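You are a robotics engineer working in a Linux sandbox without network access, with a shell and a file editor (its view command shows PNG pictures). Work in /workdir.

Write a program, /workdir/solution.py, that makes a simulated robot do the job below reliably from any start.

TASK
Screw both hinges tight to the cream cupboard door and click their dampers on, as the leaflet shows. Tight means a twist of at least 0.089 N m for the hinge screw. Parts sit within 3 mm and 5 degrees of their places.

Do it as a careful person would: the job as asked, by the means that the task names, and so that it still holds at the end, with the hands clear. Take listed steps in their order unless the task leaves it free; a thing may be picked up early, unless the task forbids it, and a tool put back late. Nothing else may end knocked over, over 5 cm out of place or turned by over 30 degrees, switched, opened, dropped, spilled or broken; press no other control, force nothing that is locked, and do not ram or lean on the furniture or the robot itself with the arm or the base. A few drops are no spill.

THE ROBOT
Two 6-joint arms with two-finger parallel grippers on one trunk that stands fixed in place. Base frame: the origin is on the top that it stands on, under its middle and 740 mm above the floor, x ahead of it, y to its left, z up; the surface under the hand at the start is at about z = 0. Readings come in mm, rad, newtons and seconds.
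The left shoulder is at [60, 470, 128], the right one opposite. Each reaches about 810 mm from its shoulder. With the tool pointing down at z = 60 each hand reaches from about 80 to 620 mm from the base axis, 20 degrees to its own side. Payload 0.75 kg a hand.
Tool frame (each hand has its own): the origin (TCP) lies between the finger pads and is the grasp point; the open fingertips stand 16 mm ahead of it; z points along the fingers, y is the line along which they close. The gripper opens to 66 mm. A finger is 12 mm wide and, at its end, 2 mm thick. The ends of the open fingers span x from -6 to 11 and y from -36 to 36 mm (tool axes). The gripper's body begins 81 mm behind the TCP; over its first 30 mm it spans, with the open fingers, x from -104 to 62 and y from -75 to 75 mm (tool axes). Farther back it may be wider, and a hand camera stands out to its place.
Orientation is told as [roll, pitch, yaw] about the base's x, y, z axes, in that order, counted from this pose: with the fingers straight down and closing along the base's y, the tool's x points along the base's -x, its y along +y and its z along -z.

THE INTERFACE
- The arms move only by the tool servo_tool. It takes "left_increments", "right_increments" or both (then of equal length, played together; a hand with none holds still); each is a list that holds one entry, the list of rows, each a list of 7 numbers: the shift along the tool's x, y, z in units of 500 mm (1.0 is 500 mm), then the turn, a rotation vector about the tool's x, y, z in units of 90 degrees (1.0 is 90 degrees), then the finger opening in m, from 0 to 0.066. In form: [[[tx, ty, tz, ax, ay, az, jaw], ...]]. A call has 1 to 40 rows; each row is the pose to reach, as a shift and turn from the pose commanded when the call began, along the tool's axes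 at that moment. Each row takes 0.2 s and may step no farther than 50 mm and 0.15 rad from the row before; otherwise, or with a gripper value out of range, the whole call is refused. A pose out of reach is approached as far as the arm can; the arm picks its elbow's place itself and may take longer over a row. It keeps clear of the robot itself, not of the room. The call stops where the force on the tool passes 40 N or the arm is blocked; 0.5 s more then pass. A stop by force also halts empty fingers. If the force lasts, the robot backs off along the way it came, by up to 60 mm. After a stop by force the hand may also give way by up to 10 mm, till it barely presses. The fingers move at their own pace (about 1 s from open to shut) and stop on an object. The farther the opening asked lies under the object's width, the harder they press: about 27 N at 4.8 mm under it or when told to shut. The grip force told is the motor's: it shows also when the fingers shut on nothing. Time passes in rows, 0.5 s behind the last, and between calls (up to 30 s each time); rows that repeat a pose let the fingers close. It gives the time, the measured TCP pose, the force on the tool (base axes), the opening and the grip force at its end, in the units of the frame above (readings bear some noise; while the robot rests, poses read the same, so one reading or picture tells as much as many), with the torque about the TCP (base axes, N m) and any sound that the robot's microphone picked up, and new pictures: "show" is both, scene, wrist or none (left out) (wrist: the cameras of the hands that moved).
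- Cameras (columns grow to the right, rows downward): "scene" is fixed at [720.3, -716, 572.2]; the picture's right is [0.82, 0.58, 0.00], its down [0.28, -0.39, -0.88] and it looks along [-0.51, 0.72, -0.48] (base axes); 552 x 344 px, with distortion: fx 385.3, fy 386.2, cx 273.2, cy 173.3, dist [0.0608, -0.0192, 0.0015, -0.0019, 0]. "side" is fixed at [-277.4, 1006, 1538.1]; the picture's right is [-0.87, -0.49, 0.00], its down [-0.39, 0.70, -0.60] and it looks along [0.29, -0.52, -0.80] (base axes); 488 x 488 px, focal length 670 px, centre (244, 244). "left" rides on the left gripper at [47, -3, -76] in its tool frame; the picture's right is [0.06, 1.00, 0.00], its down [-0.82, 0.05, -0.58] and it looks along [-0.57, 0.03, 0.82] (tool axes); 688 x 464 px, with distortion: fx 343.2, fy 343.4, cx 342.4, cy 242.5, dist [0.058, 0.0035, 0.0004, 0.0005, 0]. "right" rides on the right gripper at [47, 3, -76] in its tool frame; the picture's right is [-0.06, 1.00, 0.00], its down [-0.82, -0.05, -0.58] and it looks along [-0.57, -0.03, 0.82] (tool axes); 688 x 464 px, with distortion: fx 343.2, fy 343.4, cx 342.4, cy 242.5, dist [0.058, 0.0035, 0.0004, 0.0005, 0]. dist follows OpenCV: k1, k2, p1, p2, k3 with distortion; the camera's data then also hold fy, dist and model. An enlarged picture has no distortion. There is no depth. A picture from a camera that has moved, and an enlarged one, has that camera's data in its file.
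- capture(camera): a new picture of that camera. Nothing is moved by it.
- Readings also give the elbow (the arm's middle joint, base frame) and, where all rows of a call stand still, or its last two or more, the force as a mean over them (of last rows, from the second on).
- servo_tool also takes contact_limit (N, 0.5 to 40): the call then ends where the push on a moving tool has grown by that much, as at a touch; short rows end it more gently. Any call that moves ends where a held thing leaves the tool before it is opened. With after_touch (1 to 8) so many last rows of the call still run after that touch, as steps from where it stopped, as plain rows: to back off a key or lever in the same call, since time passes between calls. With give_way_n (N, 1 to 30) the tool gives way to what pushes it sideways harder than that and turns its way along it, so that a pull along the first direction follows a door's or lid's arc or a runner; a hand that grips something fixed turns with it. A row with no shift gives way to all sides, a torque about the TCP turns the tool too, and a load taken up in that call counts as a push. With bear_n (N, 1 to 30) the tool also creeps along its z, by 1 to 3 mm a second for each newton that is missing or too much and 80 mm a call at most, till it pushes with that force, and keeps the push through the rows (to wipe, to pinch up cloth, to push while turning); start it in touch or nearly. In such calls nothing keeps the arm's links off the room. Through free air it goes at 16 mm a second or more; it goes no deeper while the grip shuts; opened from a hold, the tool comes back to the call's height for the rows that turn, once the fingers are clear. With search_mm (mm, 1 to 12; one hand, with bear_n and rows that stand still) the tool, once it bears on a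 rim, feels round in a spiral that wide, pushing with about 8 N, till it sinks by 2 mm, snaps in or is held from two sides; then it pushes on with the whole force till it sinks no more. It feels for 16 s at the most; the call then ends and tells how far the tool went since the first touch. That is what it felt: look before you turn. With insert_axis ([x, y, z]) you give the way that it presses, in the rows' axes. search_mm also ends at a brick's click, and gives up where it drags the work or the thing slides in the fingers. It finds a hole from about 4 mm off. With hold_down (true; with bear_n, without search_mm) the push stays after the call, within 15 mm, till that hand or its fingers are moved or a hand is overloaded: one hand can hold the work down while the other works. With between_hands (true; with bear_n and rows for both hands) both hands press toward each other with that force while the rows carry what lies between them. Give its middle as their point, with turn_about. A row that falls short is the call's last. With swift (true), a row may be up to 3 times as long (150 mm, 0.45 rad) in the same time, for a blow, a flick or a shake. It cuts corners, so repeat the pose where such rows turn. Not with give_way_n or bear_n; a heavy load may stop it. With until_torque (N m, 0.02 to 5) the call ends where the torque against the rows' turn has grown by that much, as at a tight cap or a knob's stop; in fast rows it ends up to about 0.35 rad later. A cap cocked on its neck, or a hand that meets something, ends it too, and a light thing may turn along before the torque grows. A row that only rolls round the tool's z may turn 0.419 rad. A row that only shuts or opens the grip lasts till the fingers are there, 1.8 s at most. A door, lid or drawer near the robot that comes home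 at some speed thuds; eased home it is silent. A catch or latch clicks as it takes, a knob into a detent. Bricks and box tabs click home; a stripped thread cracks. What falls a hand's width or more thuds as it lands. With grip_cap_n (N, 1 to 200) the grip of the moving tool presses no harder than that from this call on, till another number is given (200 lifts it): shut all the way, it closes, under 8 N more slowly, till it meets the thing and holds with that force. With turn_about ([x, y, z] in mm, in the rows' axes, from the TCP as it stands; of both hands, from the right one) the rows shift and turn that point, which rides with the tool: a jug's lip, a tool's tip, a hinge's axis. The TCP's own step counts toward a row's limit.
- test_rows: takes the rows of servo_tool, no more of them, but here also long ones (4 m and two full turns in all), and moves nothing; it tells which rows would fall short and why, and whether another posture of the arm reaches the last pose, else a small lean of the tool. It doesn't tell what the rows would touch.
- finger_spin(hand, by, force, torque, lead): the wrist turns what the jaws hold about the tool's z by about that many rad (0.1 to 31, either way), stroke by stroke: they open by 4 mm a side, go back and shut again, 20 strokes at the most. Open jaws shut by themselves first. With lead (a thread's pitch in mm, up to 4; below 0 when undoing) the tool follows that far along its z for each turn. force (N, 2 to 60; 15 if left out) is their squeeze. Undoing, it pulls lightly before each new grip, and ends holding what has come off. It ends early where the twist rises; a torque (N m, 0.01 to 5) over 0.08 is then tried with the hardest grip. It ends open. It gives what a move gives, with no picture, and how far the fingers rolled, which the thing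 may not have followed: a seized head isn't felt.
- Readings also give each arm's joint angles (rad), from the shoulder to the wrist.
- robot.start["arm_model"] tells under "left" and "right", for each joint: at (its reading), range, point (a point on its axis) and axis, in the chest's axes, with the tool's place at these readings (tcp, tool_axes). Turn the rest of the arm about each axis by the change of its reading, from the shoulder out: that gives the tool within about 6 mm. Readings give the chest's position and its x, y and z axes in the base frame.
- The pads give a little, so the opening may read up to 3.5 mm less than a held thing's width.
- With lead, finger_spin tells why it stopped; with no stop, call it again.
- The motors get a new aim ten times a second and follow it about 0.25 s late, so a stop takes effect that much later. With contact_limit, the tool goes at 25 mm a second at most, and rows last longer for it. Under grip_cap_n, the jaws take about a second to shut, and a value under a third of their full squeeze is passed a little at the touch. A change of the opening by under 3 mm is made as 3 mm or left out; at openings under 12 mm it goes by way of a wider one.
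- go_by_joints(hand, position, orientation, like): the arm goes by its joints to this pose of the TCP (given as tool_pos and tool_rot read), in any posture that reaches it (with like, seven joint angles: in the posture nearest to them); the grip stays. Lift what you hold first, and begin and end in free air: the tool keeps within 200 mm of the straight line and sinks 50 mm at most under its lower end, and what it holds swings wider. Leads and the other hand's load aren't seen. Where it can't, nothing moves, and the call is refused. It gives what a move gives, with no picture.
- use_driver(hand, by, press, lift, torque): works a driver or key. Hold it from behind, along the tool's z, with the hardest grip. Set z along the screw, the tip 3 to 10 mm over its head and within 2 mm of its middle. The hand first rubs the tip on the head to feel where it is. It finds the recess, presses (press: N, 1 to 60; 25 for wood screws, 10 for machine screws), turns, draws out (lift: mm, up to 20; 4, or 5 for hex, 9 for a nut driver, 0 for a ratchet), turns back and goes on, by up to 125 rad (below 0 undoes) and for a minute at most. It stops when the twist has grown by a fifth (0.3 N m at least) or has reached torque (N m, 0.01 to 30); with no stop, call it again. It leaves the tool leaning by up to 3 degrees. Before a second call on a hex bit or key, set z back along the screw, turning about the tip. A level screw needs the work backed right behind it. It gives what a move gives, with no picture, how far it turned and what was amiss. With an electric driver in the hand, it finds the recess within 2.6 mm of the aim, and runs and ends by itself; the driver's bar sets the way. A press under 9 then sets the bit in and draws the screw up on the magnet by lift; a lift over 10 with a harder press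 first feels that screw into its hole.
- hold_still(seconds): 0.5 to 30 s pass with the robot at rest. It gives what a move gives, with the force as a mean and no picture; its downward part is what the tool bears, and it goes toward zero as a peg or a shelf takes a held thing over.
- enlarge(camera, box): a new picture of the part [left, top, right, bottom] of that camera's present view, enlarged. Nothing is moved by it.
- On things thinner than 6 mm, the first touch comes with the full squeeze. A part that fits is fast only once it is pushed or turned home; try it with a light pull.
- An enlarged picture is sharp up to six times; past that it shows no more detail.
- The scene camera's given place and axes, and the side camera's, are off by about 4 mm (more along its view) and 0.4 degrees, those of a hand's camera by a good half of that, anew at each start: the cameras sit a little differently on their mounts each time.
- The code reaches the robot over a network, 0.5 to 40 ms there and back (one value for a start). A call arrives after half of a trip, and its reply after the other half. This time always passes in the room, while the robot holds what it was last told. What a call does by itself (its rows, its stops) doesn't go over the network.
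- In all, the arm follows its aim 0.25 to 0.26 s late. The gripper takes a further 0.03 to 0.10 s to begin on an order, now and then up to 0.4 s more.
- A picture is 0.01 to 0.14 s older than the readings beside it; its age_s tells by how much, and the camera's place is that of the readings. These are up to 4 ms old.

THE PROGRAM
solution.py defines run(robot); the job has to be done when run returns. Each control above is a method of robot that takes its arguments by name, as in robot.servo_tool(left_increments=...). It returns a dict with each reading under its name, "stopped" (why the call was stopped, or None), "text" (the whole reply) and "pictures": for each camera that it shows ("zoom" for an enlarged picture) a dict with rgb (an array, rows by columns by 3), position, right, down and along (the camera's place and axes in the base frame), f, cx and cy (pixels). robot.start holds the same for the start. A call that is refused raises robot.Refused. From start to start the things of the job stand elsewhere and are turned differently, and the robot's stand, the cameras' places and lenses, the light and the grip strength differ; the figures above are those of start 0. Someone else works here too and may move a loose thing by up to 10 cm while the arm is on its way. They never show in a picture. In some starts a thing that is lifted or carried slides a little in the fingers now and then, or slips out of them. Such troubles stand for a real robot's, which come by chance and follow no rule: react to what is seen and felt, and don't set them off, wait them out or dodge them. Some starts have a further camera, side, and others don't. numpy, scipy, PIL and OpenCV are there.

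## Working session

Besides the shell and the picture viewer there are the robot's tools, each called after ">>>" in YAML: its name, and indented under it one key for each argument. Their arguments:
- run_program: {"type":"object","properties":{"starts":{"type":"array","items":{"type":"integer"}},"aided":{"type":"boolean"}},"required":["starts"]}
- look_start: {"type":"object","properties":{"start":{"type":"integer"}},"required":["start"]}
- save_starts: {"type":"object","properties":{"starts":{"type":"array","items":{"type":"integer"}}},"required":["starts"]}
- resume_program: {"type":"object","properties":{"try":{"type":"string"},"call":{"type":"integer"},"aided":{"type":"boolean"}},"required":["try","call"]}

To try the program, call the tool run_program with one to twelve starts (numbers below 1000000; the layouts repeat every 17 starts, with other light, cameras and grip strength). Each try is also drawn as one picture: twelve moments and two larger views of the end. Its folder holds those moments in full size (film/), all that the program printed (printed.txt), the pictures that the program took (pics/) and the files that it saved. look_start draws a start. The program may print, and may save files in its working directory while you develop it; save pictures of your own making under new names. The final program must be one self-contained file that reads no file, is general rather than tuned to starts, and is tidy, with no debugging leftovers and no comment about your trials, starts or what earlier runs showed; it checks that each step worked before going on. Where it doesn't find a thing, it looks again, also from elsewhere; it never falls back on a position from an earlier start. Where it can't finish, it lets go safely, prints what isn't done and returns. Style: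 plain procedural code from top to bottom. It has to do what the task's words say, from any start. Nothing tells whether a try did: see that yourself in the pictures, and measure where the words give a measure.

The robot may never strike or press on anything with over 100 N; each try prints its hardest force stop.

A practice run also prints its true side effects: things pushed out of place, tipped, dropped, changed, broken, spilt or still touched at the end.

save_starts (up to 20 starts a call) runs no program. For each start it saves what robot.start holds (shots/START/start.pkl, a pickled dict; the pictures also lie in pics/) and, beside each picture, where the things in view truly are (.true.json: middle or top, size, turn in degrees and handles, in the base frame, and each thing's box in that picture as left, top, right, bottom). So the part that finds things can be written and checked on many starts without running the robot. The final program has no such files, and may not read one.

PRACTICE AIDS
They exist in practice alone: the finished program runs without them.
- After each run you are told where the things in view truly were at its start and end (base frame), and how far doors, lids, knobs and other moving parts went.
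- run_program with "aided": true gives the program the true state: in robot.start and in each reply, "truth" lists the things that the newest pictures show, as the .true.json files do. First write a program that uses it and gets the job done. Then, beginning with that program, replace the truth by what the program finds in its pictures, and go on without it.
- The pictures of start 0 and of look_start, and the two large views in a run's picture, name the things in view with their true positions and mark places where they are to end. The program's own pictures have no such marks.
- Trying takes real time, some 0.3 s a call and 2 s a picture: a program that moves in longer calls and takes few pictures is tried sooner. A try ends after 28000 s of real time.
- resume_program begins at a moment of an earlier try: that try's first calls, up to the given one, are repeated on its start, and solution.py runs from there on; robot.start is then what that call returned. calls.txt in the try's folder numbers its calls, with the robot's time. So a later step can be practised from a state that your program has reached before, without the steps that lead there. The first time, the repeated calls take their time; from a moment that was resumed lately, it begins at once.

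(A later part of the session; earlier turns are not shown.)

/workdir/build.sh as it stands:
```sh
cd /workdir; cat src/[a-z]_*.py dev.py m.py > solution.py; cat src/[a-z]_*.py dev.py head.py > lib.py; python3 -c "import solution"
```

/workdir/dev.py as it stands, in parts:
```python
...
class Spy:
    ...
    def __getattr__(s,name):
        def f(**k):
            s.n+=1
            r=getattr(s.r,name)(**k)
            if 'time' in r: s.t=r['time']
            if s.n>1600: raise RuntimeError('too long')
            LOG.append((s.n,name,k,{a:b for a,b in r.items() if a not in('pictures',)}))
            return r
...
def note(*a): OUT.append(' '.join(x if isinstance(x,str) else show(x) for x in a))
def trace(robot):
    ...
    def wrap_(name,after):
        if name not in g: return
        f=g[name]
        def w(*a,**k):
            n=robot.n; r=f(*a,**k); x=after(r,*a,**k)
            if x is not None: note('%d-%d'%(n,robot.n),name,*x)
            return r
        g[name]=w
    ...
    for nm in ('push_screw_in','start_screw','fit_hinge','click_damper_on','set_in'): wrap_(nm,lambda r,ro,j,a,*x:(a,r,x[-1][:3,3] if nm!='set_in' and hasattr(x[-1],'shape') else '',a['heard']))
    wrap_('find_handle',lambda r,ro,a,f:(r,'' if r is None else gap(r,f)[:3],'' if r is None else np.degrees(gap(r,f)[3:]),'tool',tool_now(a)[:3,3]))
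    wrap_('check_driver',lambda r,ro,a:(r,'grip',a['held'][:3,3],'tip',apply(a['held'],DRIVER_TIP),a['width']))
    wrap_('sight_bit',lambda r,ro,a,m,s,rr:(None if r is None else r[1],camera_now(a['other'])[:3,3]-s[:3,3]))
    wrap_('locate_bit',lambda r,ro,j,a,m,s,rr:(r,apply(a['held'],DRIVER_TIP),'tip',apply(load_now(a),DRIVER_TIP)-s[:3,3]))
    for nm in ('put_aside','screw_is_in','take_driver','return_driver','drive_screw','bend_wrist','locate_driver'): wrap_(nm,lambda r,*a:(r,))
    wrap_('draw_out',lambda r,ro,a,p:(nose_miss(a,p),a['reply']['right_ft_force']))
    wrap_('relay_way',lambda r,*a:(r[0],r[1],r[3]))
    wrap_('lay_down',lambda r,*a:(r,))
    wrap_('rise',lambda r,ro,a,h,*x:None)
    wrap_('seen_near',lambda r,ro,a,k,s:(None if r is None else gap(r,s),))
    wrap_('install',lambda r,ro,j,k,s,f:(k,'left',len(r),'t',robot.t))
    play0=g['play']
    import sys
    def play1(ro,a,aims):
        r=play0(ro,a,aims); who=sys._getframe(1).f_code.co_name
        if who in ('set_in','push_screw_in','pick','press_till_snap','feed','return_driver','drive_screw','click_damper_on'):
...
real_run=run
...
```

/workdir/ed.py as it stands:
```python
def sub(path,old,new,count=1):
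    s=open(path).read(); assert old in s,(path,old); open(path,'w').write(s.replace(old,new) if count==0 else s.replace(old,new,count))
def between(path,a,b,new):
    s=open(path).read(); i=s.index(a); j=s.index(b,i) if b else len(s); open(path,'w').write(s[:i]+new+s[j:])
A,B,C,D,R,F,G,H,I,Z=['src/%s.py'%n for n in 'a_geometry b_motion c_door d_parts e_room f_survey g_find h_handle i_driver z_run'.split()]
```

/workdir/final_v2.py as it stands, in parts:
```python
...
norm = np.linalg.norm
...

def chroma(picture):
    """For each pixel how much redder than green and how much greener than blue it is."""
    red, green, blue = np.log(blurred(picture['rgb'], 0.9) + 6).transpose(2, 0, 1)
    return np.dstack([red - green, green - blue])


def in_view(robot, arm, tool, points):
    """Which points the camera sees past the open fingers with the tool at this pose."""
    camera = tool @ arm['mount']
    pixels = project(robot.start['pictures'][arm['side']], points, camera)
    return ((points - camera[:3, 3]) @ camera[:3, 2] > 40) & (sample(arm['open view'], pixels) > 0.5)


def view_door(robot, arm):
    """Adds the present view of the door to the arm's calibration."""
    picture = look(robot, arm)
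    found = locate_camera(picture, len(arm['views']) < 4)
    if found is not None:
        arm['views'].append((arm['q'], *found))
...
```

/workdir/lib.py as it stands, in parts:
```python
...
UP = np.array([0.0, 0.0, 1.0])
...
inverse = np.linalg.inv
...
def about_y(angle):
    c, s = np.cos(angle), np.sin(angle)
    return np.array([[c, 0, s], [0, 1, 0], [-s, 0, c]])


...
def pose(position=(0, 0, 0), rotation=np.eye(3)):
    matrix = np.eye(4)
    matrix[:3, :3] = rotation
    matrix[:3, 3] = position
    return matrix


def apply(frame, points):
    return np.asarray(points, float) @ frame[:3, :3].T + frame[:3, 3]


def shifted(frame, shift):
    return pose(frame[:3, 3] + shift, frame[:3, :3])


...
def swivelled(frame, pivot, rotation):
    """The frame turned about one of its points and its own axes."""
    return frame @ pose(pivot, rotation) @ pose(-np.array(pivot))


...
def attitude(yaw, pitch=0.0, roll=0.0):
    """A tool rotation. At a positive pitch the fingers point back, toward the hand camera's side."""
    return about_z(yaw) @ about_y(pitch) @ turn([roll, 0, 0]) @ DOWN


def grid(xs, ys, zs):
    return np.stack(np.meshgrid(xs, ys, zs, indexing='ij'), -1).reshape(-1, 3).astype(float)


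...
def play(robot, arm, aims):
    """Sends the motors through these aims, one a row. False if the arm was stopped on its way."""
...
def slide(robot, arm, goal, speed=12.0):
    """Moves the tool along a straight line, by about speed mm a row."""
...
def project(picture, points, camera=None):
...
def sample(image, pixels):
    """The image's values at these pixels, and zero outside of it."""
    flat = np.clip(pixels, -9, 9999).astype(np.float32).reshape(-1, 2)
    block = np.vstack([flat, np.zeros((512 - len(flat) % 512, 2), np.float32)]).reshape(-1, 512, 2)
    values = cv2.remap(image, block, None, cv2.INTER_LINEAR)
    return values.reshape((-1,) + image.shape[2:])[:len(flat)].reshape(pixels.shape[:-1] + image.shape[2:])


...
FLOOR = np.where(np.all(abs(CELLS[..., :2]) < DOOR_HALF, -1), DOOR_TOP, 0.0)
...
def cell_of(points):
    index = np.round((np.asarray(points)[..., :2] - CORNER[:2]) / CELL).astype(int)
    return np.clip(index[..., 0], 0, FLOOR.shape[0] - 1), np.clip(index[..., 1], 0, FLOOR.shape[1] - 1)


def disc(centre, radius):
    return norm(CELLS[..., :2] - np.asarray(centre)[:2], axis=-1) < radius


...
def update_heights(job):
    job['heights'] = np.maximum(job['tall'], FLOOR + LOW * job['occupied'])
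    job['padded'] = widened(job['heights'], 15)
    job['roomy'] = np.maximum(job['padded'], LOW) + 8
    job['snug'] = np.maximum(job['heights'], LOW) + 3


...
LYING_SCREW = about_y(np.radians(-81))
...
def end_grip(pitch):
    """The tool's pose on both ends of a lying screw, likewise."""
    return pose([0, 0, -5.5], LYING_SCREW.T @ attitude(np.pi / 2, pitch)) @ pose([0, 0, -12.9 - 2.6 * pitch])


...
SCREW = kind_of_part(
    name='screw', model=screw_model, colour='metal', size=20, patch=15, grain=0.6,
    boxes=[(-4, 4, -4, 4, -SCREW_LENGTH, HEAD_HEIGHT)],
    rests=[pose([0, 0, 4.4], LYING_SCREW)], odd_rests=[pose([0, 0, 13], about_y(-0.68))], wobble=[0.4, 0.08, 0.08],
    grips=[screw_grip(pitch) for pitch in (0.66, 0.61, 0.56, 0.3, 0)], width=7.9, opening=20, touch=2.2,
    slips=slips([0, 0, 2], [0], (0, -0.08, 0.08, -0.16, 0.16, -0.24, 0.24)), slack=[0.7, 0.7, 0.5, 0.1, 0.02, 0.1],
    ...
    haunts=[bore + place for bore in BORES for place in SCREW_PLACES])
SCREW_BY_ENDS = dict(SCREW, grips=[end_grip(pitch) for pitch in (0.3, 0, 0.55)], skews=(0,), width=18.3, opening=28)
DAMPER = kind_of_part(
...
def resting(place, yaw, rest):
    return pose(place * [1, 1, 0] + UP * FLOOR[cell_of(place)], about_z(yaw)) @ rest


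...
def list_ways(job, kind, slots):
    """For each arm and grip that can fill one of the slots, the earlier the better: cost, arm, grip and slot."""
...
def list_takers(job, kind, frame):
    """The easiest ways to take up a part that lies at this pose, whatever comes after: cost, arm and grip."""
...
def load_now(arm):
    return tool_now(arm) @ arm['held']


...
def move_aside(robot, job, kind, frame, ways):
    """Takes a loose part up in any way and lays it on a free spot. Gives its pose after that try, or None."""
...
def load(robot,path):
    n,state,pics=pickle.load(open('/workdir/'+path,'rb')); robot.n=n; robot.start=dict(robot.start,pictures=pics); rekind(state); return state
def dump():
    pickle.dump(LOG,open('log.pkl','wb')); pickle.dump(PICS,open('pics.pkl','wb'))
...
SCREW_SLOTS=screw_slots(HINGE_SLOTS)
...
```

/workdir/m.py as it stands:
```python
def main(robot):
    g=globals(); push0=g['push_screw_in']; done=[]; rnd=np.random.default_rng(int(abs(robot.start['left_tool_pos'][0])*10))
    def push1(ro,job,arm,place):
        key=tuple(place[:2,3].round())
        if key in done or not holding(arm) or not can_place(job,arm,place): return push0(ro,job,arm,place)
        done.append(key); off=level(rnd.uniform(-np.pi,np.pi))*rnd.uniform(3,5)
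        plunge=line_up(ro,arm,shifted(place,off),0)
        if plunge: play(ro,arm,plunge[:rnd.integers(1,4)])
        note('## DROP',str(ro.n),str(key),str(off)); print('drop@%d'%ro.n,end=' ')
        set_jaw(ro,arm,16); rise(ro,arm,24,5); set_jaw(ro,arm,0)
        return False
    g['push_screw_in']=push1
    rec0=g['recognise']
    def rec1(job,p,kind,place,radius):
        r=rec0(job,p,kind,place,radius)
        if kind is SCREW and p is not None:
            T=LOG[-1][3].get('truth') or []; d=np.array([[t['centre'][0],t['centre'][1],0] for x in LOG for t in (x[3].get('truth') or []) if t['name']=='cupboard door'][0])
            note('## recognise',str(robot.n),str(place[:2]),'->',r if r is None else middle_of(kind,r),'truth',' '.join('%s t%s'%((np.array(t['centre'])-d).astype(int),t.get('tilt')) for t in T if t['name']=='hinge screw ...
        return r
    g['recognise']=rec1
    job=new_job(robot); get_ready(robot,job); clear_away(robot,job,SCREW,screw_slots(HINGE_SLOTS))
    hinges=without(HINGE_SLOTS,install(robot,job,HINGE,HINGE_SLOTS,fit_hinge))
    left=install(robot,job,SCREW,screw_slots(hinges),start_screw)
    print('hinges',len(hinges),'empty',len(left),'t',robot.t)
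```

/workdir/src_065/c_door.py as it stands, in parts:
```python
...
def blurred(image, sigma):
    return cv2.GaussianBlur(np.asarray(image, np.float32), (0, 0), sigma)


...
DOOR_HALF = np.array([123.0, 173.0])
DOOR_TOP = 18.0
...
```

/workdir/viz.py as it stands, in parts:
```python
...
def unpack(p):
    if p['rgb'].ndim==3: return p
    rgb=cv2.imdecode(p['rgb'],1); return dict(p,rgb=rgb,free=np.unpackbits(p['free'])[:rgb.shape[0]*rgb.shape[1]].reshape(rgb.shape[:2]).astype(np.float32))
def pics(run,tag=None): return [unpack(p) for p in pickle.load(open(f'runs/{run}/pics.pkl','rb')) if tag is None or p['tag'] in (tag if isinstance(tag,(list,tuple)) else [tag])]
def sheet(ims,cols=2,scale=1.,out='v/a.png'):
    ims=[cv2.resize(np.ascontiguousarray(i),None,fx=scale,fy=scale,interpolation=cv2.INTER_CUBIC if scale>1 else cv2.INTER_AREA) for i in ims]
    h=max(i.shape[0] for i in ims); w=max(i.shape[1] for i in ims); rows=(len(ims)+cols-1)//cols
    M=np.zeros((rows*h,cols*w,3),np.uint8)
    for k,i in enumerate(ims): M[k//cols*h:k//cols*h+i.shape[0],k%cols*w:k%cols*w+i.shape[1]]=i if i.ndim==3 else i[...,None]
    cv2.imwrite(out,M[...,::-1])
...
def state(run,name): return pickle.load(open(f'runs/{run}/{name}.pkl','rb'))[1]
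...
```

```bash
cd /workdir; cat > u6.py <<'E'
from viz import *
import sys
job=state('066_start505','hinges')
for a in job['arms'].values(): a['load']=None; a['failures']=[]
job['occupied'][disc([-130,0],260)]=False; update_heights(job)
rnd=np.random.default_rng(0); real=np.maximum(job['tall'],FLOOR)
variants={'ends3':SCREW_BY_ENDS,'ends6':dict(SCREW_BY_ENDS,grips=[pose([0,0,-5.5],LYING_SCREW.T@attitude(np.pi/2,p))@pose([0,0,-12.9-2.6*abs(p)]) for p in (0.3,0,0.55,-0.3,-0.55,0.8)]),'narrow':dict(SCREW,opening=14)}
rows=[]
while len(rows)<160:
    p=np.array([rnd.uniform(-215,-60),rnd.choice([-1,1])*rnd.uniform(50,205),0]); f=resting(p,rnd.uniform(-np.pi,np.pi),SCREW['rests'][0])
    under=real[cell_of(apply(f,SCREW['hull']*[0.6,0.6,1]))]-FLOOR[cell_of(p)]
    if under.max()>3 or under.min()<-1: continue
    ok=len(list_takers(job,SCREW,f))>0
    rows.append([ok]+[ok or len(list_takers(job,v,f))>0 for v in variants.values()]+list(p[:2]))
R=np.array(rows,float); print(R[:,:4].mean(0),(R[:,2:4].max(1)).mean()); print(R[R[:,2:4].max(1)==0][:,4:].round().astype(int).tolist())
E
time python3 u6.py
```

```text
[0.88 0.91 0.93 0.9 ] 0.9375
[[-152, 81], [-205, 117], [-201, -111], [-164, 81], [-185, -60], [-62, -181], [-142, 84], [-112, -84], [-138, -81], [-128, -80]]
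real	0m8.807s
user	0m8.343s
sys	0m0.126s
```

```bash
cd /workdir; python3 - <<'E'
from ed import *
sub(G,"pose([0, 0, -12.9 - 2.6 * pitch])","pose([0, 0, -12.9 - 2.6 * abs(pitch)])")
sub(G,"""SCREW_BY_ENDS = dict(SCREW, grips=[end_grip(pitch) for pitch in (0.3, 0, 0.55)], skews=(0,), width=18.3, opening=28)""",
"""SCREW_BY_ENDS = dict(SCREW, grips=[end_grip(pitch) for pitch in (0.3, 0, -0.3, 0.55, -0.55)], skews=[0], width=18.3,
                     opening=28)""")
sub('dev.py','s.n>1600','s.n>2200')
sub('dev.py',"    wrap_('lay_down',","    wrap_('move_aside',lambda r,*a:(r,))\n    wrap_('screw_stands',lambda r,*a:(r,))\n    wrap_('lay_down',")
s=open('m_drop.py').read()
s=s.replace("if key in done or not","if key in done or len(done)>1 or not").replace("rnd.uniform(3,5)","rnd.uniform(0,6)")
s=s.replace("""        if plunge: play(ro,arm,plunge[:rnd.integers(1,4)])
""","""        slide(ro,arm,swivelled(shifted(load_now(arm),UP*rnd.uniform(0,8)),[0,0,-15],about_y(rnd.uniform(-0.15,0.15)))@inverse(arm['held']))
""")
s=s[:s.index("    job=new_job")]+'''    find0=g['find_part']; forced=[]
    def find1(ro,job,kind):
        f=find0(ro,job,kind)
        if kind is SCREW and f is not None and not forced and list_takers(job,SCREW_BY_ENDS,f):
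            forced.append(1); lt=g['list_takers']; g['list_takers']=lambda j,k,fr:[] if k is SCREW else lt(j,k,fr)
            note('## ENDS',str(ro.n)); f=move_aside(ro,job,kind,f,list_ways(job,kind,SCREW_SLOTS)); g['list_takers']=lt
            if f is None: f=find0(ro,job,kind)
        return f
    g['find_part']=find1
    real_run(robot)
'''
open('m_drop.py','w').write(s)
E
cp m_drop.py m.py; sh build.sh
```

```text
(no output)
```

>>> run_program:
  starts: [509,510,511,516,513,524]
  aided: true

```text
start 509: the program crashed; ended at 470 s after 197 calls; force stops 0; side effects: none; picture: runs/067_start509/film.png
truly, at the start (base frame, mm): cup hinge middle [238.0, 321.0, 15.0], turned 79.0 degrees; cup hinge middle [419.0, 385.0, 11.0], turned -116.0 degrees; hinge damper middle [505.0, 218.0, 9.0], turned 7.0 degrees; hinge screw middle [166.0, -133.0, 3.0], turned -178.0 degrees; hinge screw middle [145.0, -90.0, 3.0], turned -113.0 degrees; hinge damper middle [127.0, 76.0, 9.0], turned 87.0 degrees; hinge screw middle [285.0, -199.0, 9.0], turned -177.0 degrees; hinge screw middle [227.0, -191.0, 3.0], turned 43.0 degrees; electric cross screwdriver middle [382.0, -319.0, 159.0], turned -81.0 degrees; way bar (green end pushed in: it drives in; red: o middle [377.0, -320.0, 108.0], slid to 5.0 (shut -5.0, open 5.0); cupboard door middle [430.0, -20.0, 9.0], turned -90.0 degrees; electric cross screwdriver shaft middle [383.0, -320.0, 55.0], turned to 0.0 degrees (shut 0.0, open 360.0); cross screwdriver middle [395.0, -402.0, 101.0], turned -81.0 degrees; tool block middle [389.0, -362.0, 35.0], turned -81.0 degrees; leaflet middle [696.0, -27.0, 133.0], turned -90.0 degrees
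truly, at the end (base frame, mm): cup hinge middle [295.0, -120.0, 22.0], turned -90.0 degrees; cup hinge middle [295.0, 80.0, 22.0], turned -90.0 degrees; hinge damper middle [505.0, 218.0, 9.0], turned 7.0 degrees; hinge screw middle [166.0, -133.0, 3.0], turned -178.0 degrees; hinge screw middle [145.0, -90.0, 3.0], turned -113.0 degrees; hinge damper middle [127.0, 76.0, 9.0], turned 87.0 degrees; hinge screw middle [285.0, -199.0, 9.0], turned -177.0 degrees; hinge screw middle [227.0, -191.0, 3.0], turned 43.0 degrees; way bar (green end pushed in: it drives in; red: o middle [377.0, -320.0, 108.0], slid to 5.0 (shut -5.0, open 5.0); cupboard door middle [430.0, -20.0, 9.0], turned -90.0 degrees; electric cross screwdriver shaft middle [383.0, -320.0, 55.0], turned to 0.0 degrees (shut 0.0, open 360.0); electric cross screwdriver middle [382.0, -319.0, 159.0], turned -81.0 degrees; tool block middle [389.0, -362.0, 35.0], turned -81.0 degrees; cross screwdriver middle [395.0, -402.0, 101.0], turned -81.0 degrees
truly, parts that move: way bar (green end pushed in: it drives in; red: o slides from -5 (shut) to 5 (open) mm: 5 at the start, 5 to 5 on the way, 5 at the end; electric cross screwdriver shaft turns from 0 (shut) to 360 (open) degrees: 0 at the start, 0 to 0 on the way, 0 at the end
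cal@118 hinges@195 Traceback (most recent call last):
  File "<frozen runpy>", line 203, in _run_module_as_main
  File "<frozen runpy>", line 88, in _run_code
  File "solution.py", line 2457, in run
    try: main(robot)
         ~~~~^^^^^^^
  File "solution.py", line 2507, in main
    real_run(robot)
    ~~~~~~~~^^^^^^^
  File "solution.py", line 2328, in run
    undone = assemble(robot, job)
  File "solution.py", line 2316, in assemble
    loose = fasten(robot, job, screw_slots(hinges))
  File "solution.py", line 2297, in fasten
    empty = install(robot, job, SCREW, empty, start_screw)
  File "solution.py", line 2450, in w
    r=f(ro,job,*a); t=tag(*a); note('##',t,str(robot.n))
  File "solution.py", line 2389, in w
    n=robot.n; r=f(*a,**k); x=after(r,*a,**k)
                 ~^^^^^^^^
  File "solution.py", line 2001, in install
    frame = find_part(robot, job, kind) if slots and frame is None else frame
            ~~~~~~~~~^^^^^^^^^^^^^^^^^^
  File "solution.py", line 2503, in find1
    note('## ENDS',str(ro.n)); f=move_aside(ro,job,kind,f,list_ways(job,kind,SCREW_SLOTS)); g['list_takers']=lt
                                                                             ^^^^^^^^^^^
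NameError: name 'SCREW_SLOTS' is not defined. Did you mean: 'SCREW_SOLIDS'?

start 510: the program ran to its end; ended at 31 s after 17 calls; force stops 0; side effects: none; picture: runs/067_start510/film.png
truly, at the start (base frame, mm): cup hinge middle [133.0, 316.0, 11.0], turned -147.0 degrees; cup hinge middle [365.0, 456.0, 11.0], turned 85.0 degrees; hinge damper middle [604.0, 325.0, 9.0], turned 45.0 degrees; hinge damper middle [415.0, 317.0, 9.0], turned 52.0 degrees; electric cross screwdriver middle [390.0, -229.0, 159.0], turned -57.0 degrees; way bar (green end pushed in: it drives in; red: o middle [387.0, -231.0, 108.0], slid to 5.0 (shut -5.0, open 5.0); cupboard door middle [430.0, 80.0, 9.0], turned -90.0 degrees; electric cross screwdriver shaft middle [391.0, -229.0, 55.0], turned to 0.0 degrees (shut 0.0, open 360.0); cross screwdriver middle [437.0, -299.0, 101.0], turned -58.0 degrees; tool block middle [414.0, -264.0, 35.0], turned -58.0 degrees; leaflet middle [687.0, 9.0, 133.0], turned -90.0 degrees
truly, at the end (base frame, mm): cup hinge middle [133.0, 316.0, 11.0], turned -147.0 degrees; cup hinge middle [365.0, 456.0, 11.0], turned 85.0 degrees; hinge damper middle [604.0, 325.0, 9.0], turned 45.0 degrees; hinge screw middle [131.0, -233.0, 4.0], turned 65.0 degrees; hinge damper middle [415.0, 317.0, 9.0], turned 52.0 degrees; hinge screw middle [259.0, 43.0, 3.0], turned 24.0 degrees; hinge screw middle [125.0, -123.0, 4.0], turned 167.0 degrees; cross screwdriver middle [437.0, -299.0, 101.0], turned -58.0 degrees; electric cross screwdriver middle [390.0, -229.0, 159.0], turned -57.0 degrees; way bar (green end pushed in: it drives in; red: o middle [387.0, -231.0, 108.0], slid to 5.0 (shut -5.0, open 5.0); cupboard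 door middle [430.0, 80.0, 9.0], turned -90.0 degrees; electric cross screwdriver shaft middle [391.0, -229.0, 55.0], turned to 0.0 degrees (shut 0.0, open 360.0); tool block middle [414.0, -264.0, 35.0], turned -58.0 degrees
truly, parts that move: way bar (green end pushed in: it drives in; red: o slides from -5 (shut) to 5 (open) mm: 5 at the start, 5 to 5 on the way, 5 at the end; electric cross screwdriver shaft turns from 0 (shut) to 360 (open) degrees: 0 at the start, 0 to 0 on the way, 0 at the end
cal@16 Not done: anything, as the door was not found

start 511: the program crashed; ended at 432 s after 178 calls; force stops 0; side effects: none; picture: runs/067_start511/film.png
truly, at the start (base frame, mm): cup hinge middle [264.0, 358.0, 15.0], turned -117.0 degrees; cup hinge middle [152.0, -45.0, 11.0], turned -5.0 degrees; hinge damper middle [560.0, 271.0, 9.0], turned 54.0 degrees; hinge screw middle [192.0, -305.0, 3.0], turned -22.0 degrees; hinge screw middle [318.0, -244.0, 3.0], turned 6.0 degrees; hinge damper middle [388.0, 436.0, 9.0], turned -35.0 degrees; hinge screw middle [207.0, -244.0, 3.0], turned -126.0 degrees; hinge screw middle [137.0, -145.0, 3.0], turned -65.0 degrees; electric cross screwdriver middle [386.0, -332.0, 159.0], turned -96.0 degrees; cupboard door middle [430.0, -20.0, 9.0], turned -90.0 degrees; way bar (green end pushed in: it drives in; red: o middle [382.0, -332.0, 108.0], slid to 5.0 (shut -5.0, open 5.0); electric cross screwdriver shaft middle [387.0, -333.0, 55.0], turned to 0.0 degrees (shut 0.0, open 360.0); cross screwdriver middle [379.0, -416.0, 101.0], turned -96.0 degrees; tool block middle [383.0, -375.0, 35.0], turned -96.0 degrees; leaflet middle [701.0, -7.0, 133.0], turned -90.0 degrees
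truly, at the end (base frame, mm): cup hinge middle [295.0, -120.0, 22.0], turned -90.0 degrees; cup hinge middle [294.0, 79.0, 22.0], turned -90.0 degrees; hinge damper middle [560.0, 271.0, 9.0], turned 54.0 degrees; hinge screw middle [192.0, -305.0, 3.0], turned -22.0 degrees; hinge screw middle [318.0, -244.0, 3.0], turned 6.0 degrees; hinge damper middle [388.0, 436.0, 9.0], turned -35.0 degrees; hinge screw middle [207.0, -244.0, 3.0], turned -126.0 degrees; hinge screw middle [137.0, -145.0, 3.0], turned -65.0 degrees; way bar (green end pushed in: it drives in; red: o middle [382.0, -332.0, 108.0], slid to 5.0 (shut -5.0, open 5.0); electric cross screwdriver shaft middle [387.0, -333.0, 55.0], turned to 0.0 degrees (shut 0.0, open 360.0); electric cross screwdriver middle [386.0, -332.0, 159.0], turned -96.0 degrees; tool block middle [383.0, -375.0, 35.0], turned -96.0 degrees; cross screwdriver middle [379.0, -416.0, 101.0], turned -96.0 degrees; cupboard door middle [430.0, -20.0, 9.0], turned -90.0 degrees
truly, parts that move: way bar (green end pushed in: it drives in; red: o slides from -5 (shut) to 5 (open) mm: 5 at the start, 5 to 5 on the way, 5 at the end; electric cross screwdriver shaft turns from 0 (shut) to 360 (open) degrees: 0 at the start, 0 to 0 on the way, 0 at the end
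cal@114 hinges@174 Traceback (most recent call last):
  File "<frozen runpy>", line 203, in _run_module_as_main
  File "<frozen runpy>", line 88, in _run_code
  File "solution.py", line 2457, in run
    try: main(robot)
         ~~~~^^^^^^^
  File "solution.py", line 2507, in main
    real_run(robot)
    ~~~~~~~~^^^^^^^
  File "solution.py", line 2328, in run
    undone = assemble(robot, job)
  File "solution.py", line 2316, in assemble
    loose = fasten(robot, job, screw_slots(hinges))
  File "solution.py", line 2297, in fasten
    empty = install(robot, job, SCREW, empty, start_screw)
  File "solution.py", line 2450, in w
    r=f(ro,job,*a); t=tag(*a); note('##',t,str(robot.n))
  File "solution.py", line 2389, in w
    n=robot.n; r=f(*a,**k); x=after(r,*a,**k)
                 ~^^^^^^^^
  File "solution.py", line 2001, in install
    frame = find_part(robot, job, kind) if slots and frame is None else frame
            ~~~~~~~~~^^^^^^^^^^^^^^^^^^
  File "solution.py", line 2503, in find1
    note('## ENDS',str(ro.n)); f=move_aside(ro,job,kind,f,list_ways(job,kind,SCREW_SLOTS)); g['list_takers']=lt
                                                                             ^^^^^^^^^^^
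NameError: name 'SCREW_SLOTS' is not defined. Did you mean: 'SCREW_SOLIDS'?

start 516: the program crashed; ended at 500 s after 192 calls; force stops 0; side effects: none; picture: runs/067_start516/film.png
truly, at the start (base frame, mm): cup hinge middle [524.0, 346.0, 11.0], turned -81.0 degrees; cup hinge middle [234.0, 77.0, 11.0], turned 119.0 degrees; hinge damper middle [221.0, 215.0, 9.0], turned 54.0 degrees; hinge screw middle [215.0, -134.0, 3.0], turned -92.0 degrees; hinge screw middle [284.0, -38.0, 4.0], turned -102.0 degrees; hinge damper middle [490.0, 447.0, 9.0], turned 102.0 degrees; hinge screw middle [89.0, -168.0, 3.0], turned 180.0 degrees; cupboard door middle [430.0, 30.0, 9.0], turned -90.0 degrees; electric cross screwdriver middle [466.0, -263.0, 159.0], turned -100.0 degrees; way bar (green end pushed in: it drives in; red: o middle [462.0, -262.0, 108.0], slid to 5.0 (shut -5.0, open 5.0); cross screwdriver middle [452.0, -346.0, 101.0], turned -100.0 degrees; tool block middle [460.0, -306.0, 35.0], turned -100.0 degrees
truly, at the end (base frame, mm): cup hinge middle [294.0, 130.0, 22.0], turned -90.0 degrees; cup hinge middle [295.0, -70.0, 22.0], turned -90.0 degrees; hinge damper middle [221.0, 215.0, 9.0], turned 54.0 degrees; hinge screw middle [215.0, -134.0, 3.0], turned -92.0 degrees; hinge screw middle [284.0, -38.0, 4.0], turned -102.0 degrees; hinge damper middle [490.0, 447.0, 9.0], turned 102.0 degrees; hinge screw middle [89.0, -168.0, 3.0], turned 180.0 degrees; way bar (green end pushed in: it drives in; red: o middle [462.0, -262.0, 108.0], slid to 5.0 (shut -5.0, open 5.0); electric cross screwdriver middle [466.0, -263.0, 159.0], turned -100.0 degrees; tool block middle [460.0, -306.0, 35.0], turned -100.0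 degrees; cross screwdriver middle [452.0, -346.0, 101.0], turned -100.0 degrees; cupboard door middle [430.0, 30.0, 9.0], turned -90.0 degrees
truly, parts that move: way bar (green end pushed in: it drives in; red: o slides from -5 (shut) to 5 (open) mm: 5 at the start, 5 to 5 on the way, 5 at the end; electric cross screwdriver shaft turns from 0 (shut) to 360 (open) degrees: 0 at the start, 0 to 0 on the way, 0 at the end
cal@125 hinges@188 Traceback (most recent call last):
  File "<frozen runpy>", line 203, in _run_module_as_main
  File "<frozen runpy>", line 88, in _run_code
  File "solution.py", line 2457, in run
    try: main(robot)
         ~~~~^^^^^^^
  File "solution.py", line 2507, in main
    real_run(robot)
    ~~~~~~~~^^^^^^^
  File "solution.py", line 2328, in run
    undone = assemble(robot, job)
  File "solution.py", line 2316, in assemble
    loose = fasten(robot, job, screw_slots(hinges))
  File "solution.py", line 2297, in fasten
    empty = install(robot, job, SCREW, empty, start_screw)
  File "solution.py", line 2450, in w
    r=f(ro,job,*a); t=tag(*a); note('##',t,str(robot.n))
  File "solution.py", line 2389, in w
    n=robot.n; r=f(*a,**k); x=after(r,*a,**k)
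                 ~^^^^^^^^
  File "solution.py", line 2001, in install
    frame = find_part(robot, job, kind) if slots and frame is None else frame
            ~~~~~~~~~^^^^^^^^^^^^^^^^^^
  File "solution.py", line 2503, in find1
    note('## ENDS',str(ro.n)); f=move_aside(ro,job,kind,f,list_ways(job,kind,SCREW_SLOTS)); g['list_takers']=lt
                                                                             ^^^^^^^^^^^
NameError: name 'SCREW_SLOTS' is not defined. Did you mean: 'SCREW_SOLIDS'?

start 513: the program crashed; ended at 455 s after 197 calls; force stops 0; side effects: none; picture: runs/067_start513/film.png
truly, at the start (base frame, mm): cup hinge middle [607.0, 213.0, 11.0], turned 86.0 degrees; cup hinge middle [279.0, 274.0, 15.0], turned -81.0 degrees; hinge damper middle [164.0, -66.0, 9.0], turned 170.0 degrees; hinge screw middle [394.0, -545.0, 3.0], turned -73.0 degrees; hinge screw middle [307.0, -385.0, 3.0], turned -79.0 degrees; hinge damper middle [423.0, 265.0, 9.0], turned 70.0 degrees; electric cross screwdriver middle [395.0, -353.0, 159.0], turned -70.0 degrees; cupboard door middle [430.0, -70.0, 9.0], turned -90.0 degrees; way bar (green end pushed in: it drives in; red: o middle [391.0, -355.0, 108.0], slid to 5.0 (shut -5.0, open 5.0); electric cross screwdriver shaft middle [396.0, -353.0, 55.0], turned to 0.0 degrees (shut 0.0, open 360.0); cross screwdriver middle [425.0, -432.0, 101.0], turned -70.0 degrees; tool block middle [411.0, -393.0, 35.0], turned -70.0 degrees; leaflet middle [703.0, -156.0, 133.0], turned -91.0 degrees
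truly, at the end (base frame, mm): cup hinge middle [295.0, -170.0, 22.0], turned -90.0 degrees; cup hinge middle [294.0, 30.0, 22.0], turned -90.0 degrees; hinge damper middle [164.0, -66.0, 9.0], turned 170.0 degrees; hinge screw middle [394.0, -545.0, 3.0], turned -73.0 degrees; hinge screw middle [307.0, -385.0, 3.0], turned -79.0 degrees; hinge damper middle [423.0, 265.0, 9.0], turned 70.0 degrees; hinge screw middle [246.0, -57.0, 3.0], turned -98.0 degrees; cross screwdriver middle [425.0, -432.0, 101.0], turned -70.0 degrees; tool block middle [411.0, -393.0, 35.0], turned -70.0 degrees; way bar (green end pushed in: it drives in; red: o middle [391.0, -355.0, 108.0], slid to 5.0 (shut -5.0, open 5.0); electric cross screwdriver shaft middle [396.0, -353.0, 55.0], turned to 0.0 degrees (shut 0.0, open 360.0); electric cross screwdriver middle [395.0, -353.0, 159.0], turned -70.0 degrees
truly, parts that move: way bar (green end pushed in: it drives in; red: o slides from -5 (shut) to 5 (open) mm: 5 at the start, 5 to 5 on the way, 5 at the end; electric cross screwdriver shaft turns from 0 (shut) to 360 (open) degrees: 0 at the start, 0 to 0 on the way, 0 at the end
cal@121 hinges@193 Traceback (most recent call last):
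  File "<frozen runpy>", line 203, in _run_module_as_main
  File "<frozen runpy>", line 88, in _run_code
  File "solution.py", line 2457, in run
    try: main(robot)
         ~~~~^^^^^^^
  File "solution.py", line 2507, in main
    real_run(robot)
    ~~~~~~~~^^^^^^^
  File "solution.py", line 2328, in run
    undone = assemble(robot, job)
  File "solution.py", line 2316, in assemble
    loose = fasten(robot, job, screw_slots(hinges))
  File "solution.py", line 2297, in fasten
    empty = install(robot, job, SCREW, empty, start_screw)
  File "solution.py", line 2450, in w
    r=f(ro,job,*a); t=tag(*a); note('##',t,str(robot.n))
  File "solution.py", line 2389, in w
    n=robot.n; r=f(*a,**k); x=after(r,*a,**k)
                 ~^^^^^^^^
  File "solution.py", line 2001, in install
    frame = find_part(robot, job, kind) if slots and frame is None else frame
            ~~~~~~~~~^^^^^^^^^^^^^^^^^^
  File "solution.py", line 2503, in find1
    note('## ENDS',str(ro.n)); f=move_aside(ro,job,kind,f,list_ways(job,kind,SCREW_SLOTS)); g['list_takers']=lt
                                                                             ^^^^^^^^^^^
NameError: name 'SCREW_SLOTS' is not defined. Did you mean: 'SCREW_SOLIDS'?

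start 524: the program crashed; ended at 509 s after 205 calls; force stops 0; side effects: none; picture: runs/067_start524/film.png
truly, at the start (base frame, mm): cup hinge middle [253.0, 414.0, 11.0], turned 107.0 degrees; cup hinge middle [352.0, 266.0, 11.0], turned 166.0 degrees; hinge damper middle [465.0, 296.0, 9.0], turned 96.0 degrees; hinge screw middle [138.0, -99.0, 3.0], turned -109.0 degrees; hinge screw middle [314.0, -313.0, 3.0], turned -125.0 degrees; hinge damper middle [210.0, 102.0, 9.0], turned -85.0 degrees; hinge screw middle [233.0, -42.0, 3.0], turned 83.0 degrees; cupboard door middle [430.0, -70.0, 9.0], turned -90.0 degrees; electric cross screwdriver middle [415.0, -404.0, 159.0], turned -110.0 degrees; leaflet middle [684.0, -159.0, 133.0], turned -87.0 degrees; way bar (green end pushed in: it drives in; red: o middle [410.0, -403.0, 108.0], slid to 5.0 (shut -5.0, open 5.0); electric cross screwdriver shaft middle [415.0, -405.0, 55.0], turned to 0.0 degrees (shut 0.0, open 360.0); tool block middle [401.0, -445.0, 35.0], turned -110.0 degrees
truly, at the end (base frame, mm): cup hinge middle [295.0, -170.0, 22.0], turned -90.0 degrees; cup hinge middle [295.0, 30.0, 22.0], turned -90.0 degrees; hinge damper middle [465.0, 296.0, 9.0], turned 96.0 degrees; hinge screw middle [138.0, -99.0, 3.0], turned -109.0 degrees; hinge screw middle [314.0, -313.0, 3.0], turned -125.0 degrees; hinge damper middle [210.0, 102.0, 9.0], turned -85.0 degrees; hinge screw middle [233.0, -42.0, 3.0], turned 83.0 degrees; way bar (green end pushed in: it drives in; red: o middle [410.0, -403.0, 108.0], slid to 5.0 (shut -5.0, open 5.0); electric cross screwdriver shaft middle [415.0, -405.0, 55.0], turned to 0.0 degrees (shut 0.0, open 360.0); electric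 cross screwdriver middle [415.0, -404.0, 159.0], turned -110.0 degrees; tool block middle [401.0, -445.0, 35.0], turned -110.0 degrees; cross screwdriver middle [387.0, -484.0, 101.0], turned -110.0 degrees; cupboard door middle [430.0, -70.0, 9.0], turned -90.0 degrees; leaflet middle [684.0, -159.0, 133.0], turned -87.0 degrees
truly, parts that move: way bar (green end pushed in: it drives in; red: o slides from -5 (shut) to 5 (open) mm: 5 at the start, 5 to 5 on the way, 5 at the end; electric cross screwdriver shaft turns from 0 (shut) to 360 (open) degrees: 0 at the start, 0 to 0 on the way, 0 at the end
cal@124 hinges@203 Traceback (most recent call last):
  File "<frozen runpy>", line 203, in _run_module_as_main
  File "<frozen runpy>", line 88, in _run_code
  File "solution.py", line 2457, in run
    try: main(robot)
         ~~~~^^^^^^^
  File "solution.py", line 2507, in main
    real_run(robot)
    ~~~~~~~~^^^^^^^
  File "solution.py", line 2328, in run
    undone = assemble(robot, job)
  File "solution.py", line 2316, in assemble
    loose = fasten(robot, job, screw_slots(hinges))
  File "solution.py", line 2297, in fasten
    empty = install(robot, job, SCREW, empty, start_screw)
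  File "solution.py", line 2450, in w
    r=f(ro,job,*a); t=tag(*a); note('##',t,str(robot.n))
  File "solution.py", line 2389, in w
    n=robot.n; r=f(*a,**k); x=after(r,*a,**k)
                 ~^^^^^^^^
  File "solution.py", line 2001, in install
    frame = find_part(robot, job, kind) if slots and frame is None else frame
            ~~~~~~~~~^^^^^^^^^^^^^^^^^^
  File "solution.py", line 2503, in find1
    note('## ENDS',str(ro.n)); f=move_aside(ro,job,kind,f,list_ways(job,kind,SCREW_SLOTS)); g['list_takers']=lt
                                                                             ^^^^^^^^^^^
NameError: name 'SCREW_SLOTS' is not defined. Did you mean: 'SCREW_SOLIDS'?
```

```bash
cd /workdir; sed -i 's/SCREW_SLOTS/screw_slots(HINGE_SLOTS)/' m_drop.py; sed -n '/^def find_door/,/^def calibrate/p' src/c_door.py | head -130; python3 - <<'E'
from viz import *
P=pics('067_start510'); print([(p['n'],p['tag'],p['side']) for p in P]); sheet([p['rgb'] for p in P[2:]],2,0.8)
E
```

```text
def find_door(picture):
    """The door's rough pose, from the largest cream patch of about its size; None without one."""
    cells = grid(np.arange(200, 680, 3), np.arange(-400, 400, 3), [DOOR_TOP]).reshape(160, -1, 3)
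    pixels = project(picture, cells)
    rgb = sample(picture['rgb'], pixels).astype(np.float32)
    bright = np.percentile(rgb[..., 1][rgb[..., 1] > 0], 93)
    cream = (rgb[..., 1] > 0.75 * bright) & (rgb[..., 1] > 0.88 * rgb[..., 0]) & (rgb[..., 2] < 0.97 * rgb[..., 1])
    hidden = sample(picture['free'], pixels) < 0.5
    votes = np.where(hidden, 0, np.where(cream, 1, -1)).astype(np.float32)
    size = (2 * DOOR_HALF[::-1] / 3).astype(int)
    score = cv2.blur(votes, tuple(size), borderType=cv2.BORDER_CONSTANT)
    best = np.unravel_index(score.argmax(), score.shape)
    return pose(cells[best] * [1, 1, 0]) if score.max() > 0.25 else None


[(0, 'get_ready', 'left'), (3, 'get_ready', 'right'), (8, 'meet_door', 'left'), (11, 'meet_door', 'right'), (13, 'meet_door', 'right'), (15, 'meet_door', 'right')]
```

View /workdir/v/a.png

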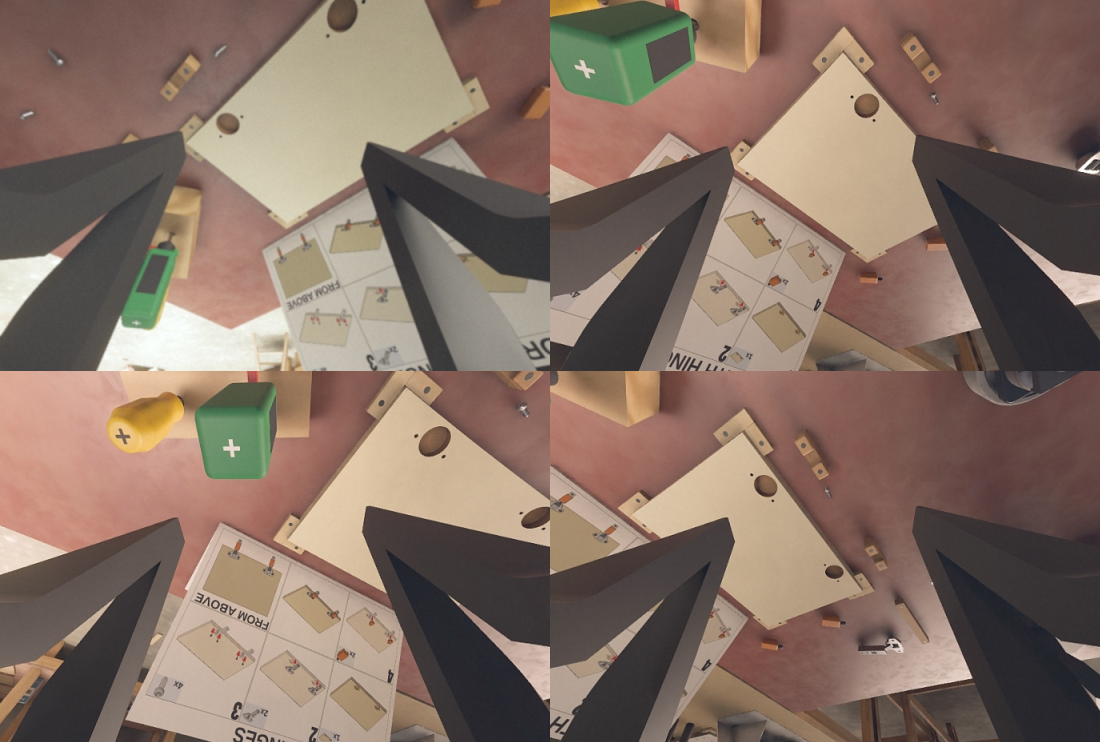

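```bash
cd /workdir; sed -n '/^def green_only/,/^$/p' src/d_parts.py; cat > u7.py <<'E'
from viz import *
rows=[]; seen=set(); keep=[]
for f in sorted(glob.glob('runs/0[4-6]*/pics.pkl'))[::-1]:
    run=f.split('/')[1]; s=run.split('start')[1]
    if s in seen: continue
    try: P=[p for p in pickle.load(open(f,'rb')) if p['tag']=='meet_door']; L=pickle.load(open(f[:-8]+'log.pkl','rb'))
    except Exception: continue
    d=[t['centre'] for x in L for t in (x[3].get('truth') or []) if t['name']=='cupboard door']
    if not P or not d: continue
    seen.add(s); d=np.array([d[0][0],d[0][1],0])
    keep+=[(s,d,p) for p in P]
pickle.dump(keep,open('doorpics.pkl','wb'))
for s,d,p in keep:
    p=unpack(p); px=project(p,grid(np.linspace(-70,70,12),np.linspace(-120,120,12),[18])+d); ok=sample(p['free'],px)>0.5
    c=np.median(sample(p['rgb'],px[ok]),0); rows.append((c[1]/c[0],c[2]/c[1],c[1],int(s)))
R=np.array(rows); print(len(R),len(seen)); np.set_printoptions(precision=3)
print(np.percentile(R[:,:3],[0,2,10,50,90,98,100],axis=0)); print(R[np.argsort(R[:,0])[:6]]); print(R[np.argsort(-R[:,1])[:4]])
E
python3 u7.py
```

```text
def green_only(picture):
    """The picture with all that is green in white, and all else in black."""
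    red, green, blue = np.log(blurred(picture['rgb'], 0.8) + 8).transpose(2, 0, 1)
    greenness = np.clip(np.minimum(green - red - 0.12, 2 * (green - blue) + 0.05) / 0.25, 0, 1)
    return dict(picture, rgb=np.dstack([40 * np.exp(1.5 * greenness)] * 3))

148 73
[[  0.874   0.823 140.   ]
 [  0.911   0.825 146.97 ]
 [  0.936   0.849 167.   ]
 [  0.968   0.886 198.   ]
 [  1.      0.925 228.3  ]
 [  1.017   0.94  246.24 ]
 [  1.028   0.967 254.   ]]
[[  0.874   0.825 166.    510.   ]
 [  0.879   0.831 174.5   510.   ]
 [  0.88    0.838 191.    510.   ]
 [  0.913   0.894 179.    321.   ]
 [  0.914   0.823 203.    224.   ]
 [  0.918   0.826 190.    513.   ]]
[[  1.005   0.967 214.     16.   ]
 [  1.016   0.953 253.    220.   ]
 [  0.995   0.948 192.    354.   ]
 [  1.      0.94  191.      1.   ]]
```

```bash
cd /workdir; python3 - <<'E'
from ed import *
between(F,"def chroma(picture):","def in_view","")
between(C,"def find_door(picture):","@@" if 0 else None,open(C).read()[open(C).read().index("def find_door(picture):"):].replace(open(C).read()[open(C).read().index("def find_door(picture):"):].split("\n\n\n")[0],'''def chroma(picture):
    """For each pixel how much redder than green and how much greener than blue it is."""
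    red, green, blue = np.log(blurred(picture['rgb'], 0.9) + 6).transpose(2, 0, 1)
    return np.dstack([red - green, green - blue])


def find_door(picture):
    """The door's rough pose, from the best bright patch of its size and of one creamy hue; None without one."""
    cells = grid(np.arange(200, 680, 3), np.arange(-400, 400, 3), [DOOR_TOP]).reshape(160, -1, 3)
    pixels = project(picture, cells)
    green, hues = sample(picture['rgb'], pixels)[..., 1], sample(chroma(picture), pixels)
    bright, shown = green > 0.75 * np.percentile(green[green > 0], 93), sample(picture['free'], pixels) > 0.5
    size, score = tuple((2 * DOOR_HALF[::-1] / 3).astype(int)), -1
    for cream in itertools.product(np.arange(-0.08, 0.22, 0.03), np.arange(0, 0.26, 0.03)):
        votes = shown * np.where(bright & (norm(hues - cream, axis=-1) < 0.06), 1.0, -1.0)
        score = np.maximum(score, cv2.blur(votes, size, borderType=cv2.BORDER_CONSTANT))
    best = np.unravel_index(score.argmax(), score.shape)
    return pose(cells[best] * [1, 1, 0]) if score.max() > 0.25 else None''',1))
E
tail -5 src/c_door.py; cp m_drop.py m.py; sh build.sh; cat > u8.py <<'E'
from viz import *
import final_v2 as old
K=pickle.load(open('doorpics.pkl','rb'))
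for cast in ([1,1,1],[1.06,1,0.94],[0.94,1,1.06],[1.05,1,1.05],[.95,1,.95]):
    E=[]
    for s,d,p in K:
        p=unpack(p); p['rgb']=np.clip(p['rgb']*np.array(cast),0,255).astype(np.uint8)
        E.append([np.nan if r is None else norm((r[:3,3]-d)[:2]) for r in (old.find_door(p),find_door(p))])
    E=np.array(E); print(cast,'none',np.isnan(E).sum(0),'med',np.nanmedian(E,0),'max',np.nanmax(E,0),'>50',(E>50).sum(0))
E
python3 u8.py
```

```text
        score = np.maximum(score, cv2.blur(votes, size, borderType=cv2.BORDER_CONSTANT))
    best = np.unravel_index(score.argmax(), score.shape)
    return pose(cells[best] * [1, 1, 0]) if score.max() > 0.25 else None


[1, 1, 1] none [2 0] med [24.08 24.52] max [64.2 64.2] >50 [8 9]
[1.06, 1, 0.94] none [12  0] med [25.4  24.85] max [61.2 64.2] >50 [8 7]
[0.94, 1, 1.06] none [31  0] med [25.18 24.22] max [115.11  64.2 ] >50 [10 10]
[1.05, 1, 1.05] none [24  0] med [25.55 24.08] max [113.77  64.2 ] >50 [8 8]
[0.95, 1, 0.95] none [0 0] med [24.52 24.22] max [64.2 64.2] >50 [10  8]
```

```bash
cd /workdir; python3 lint.py 120 v | tail -2; python3 -m pyflakes solution.py 2>/dev/null | head -5; cp -r src src_067
```

```text
unused in block_hole_model {'_eye'}
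long 0
```

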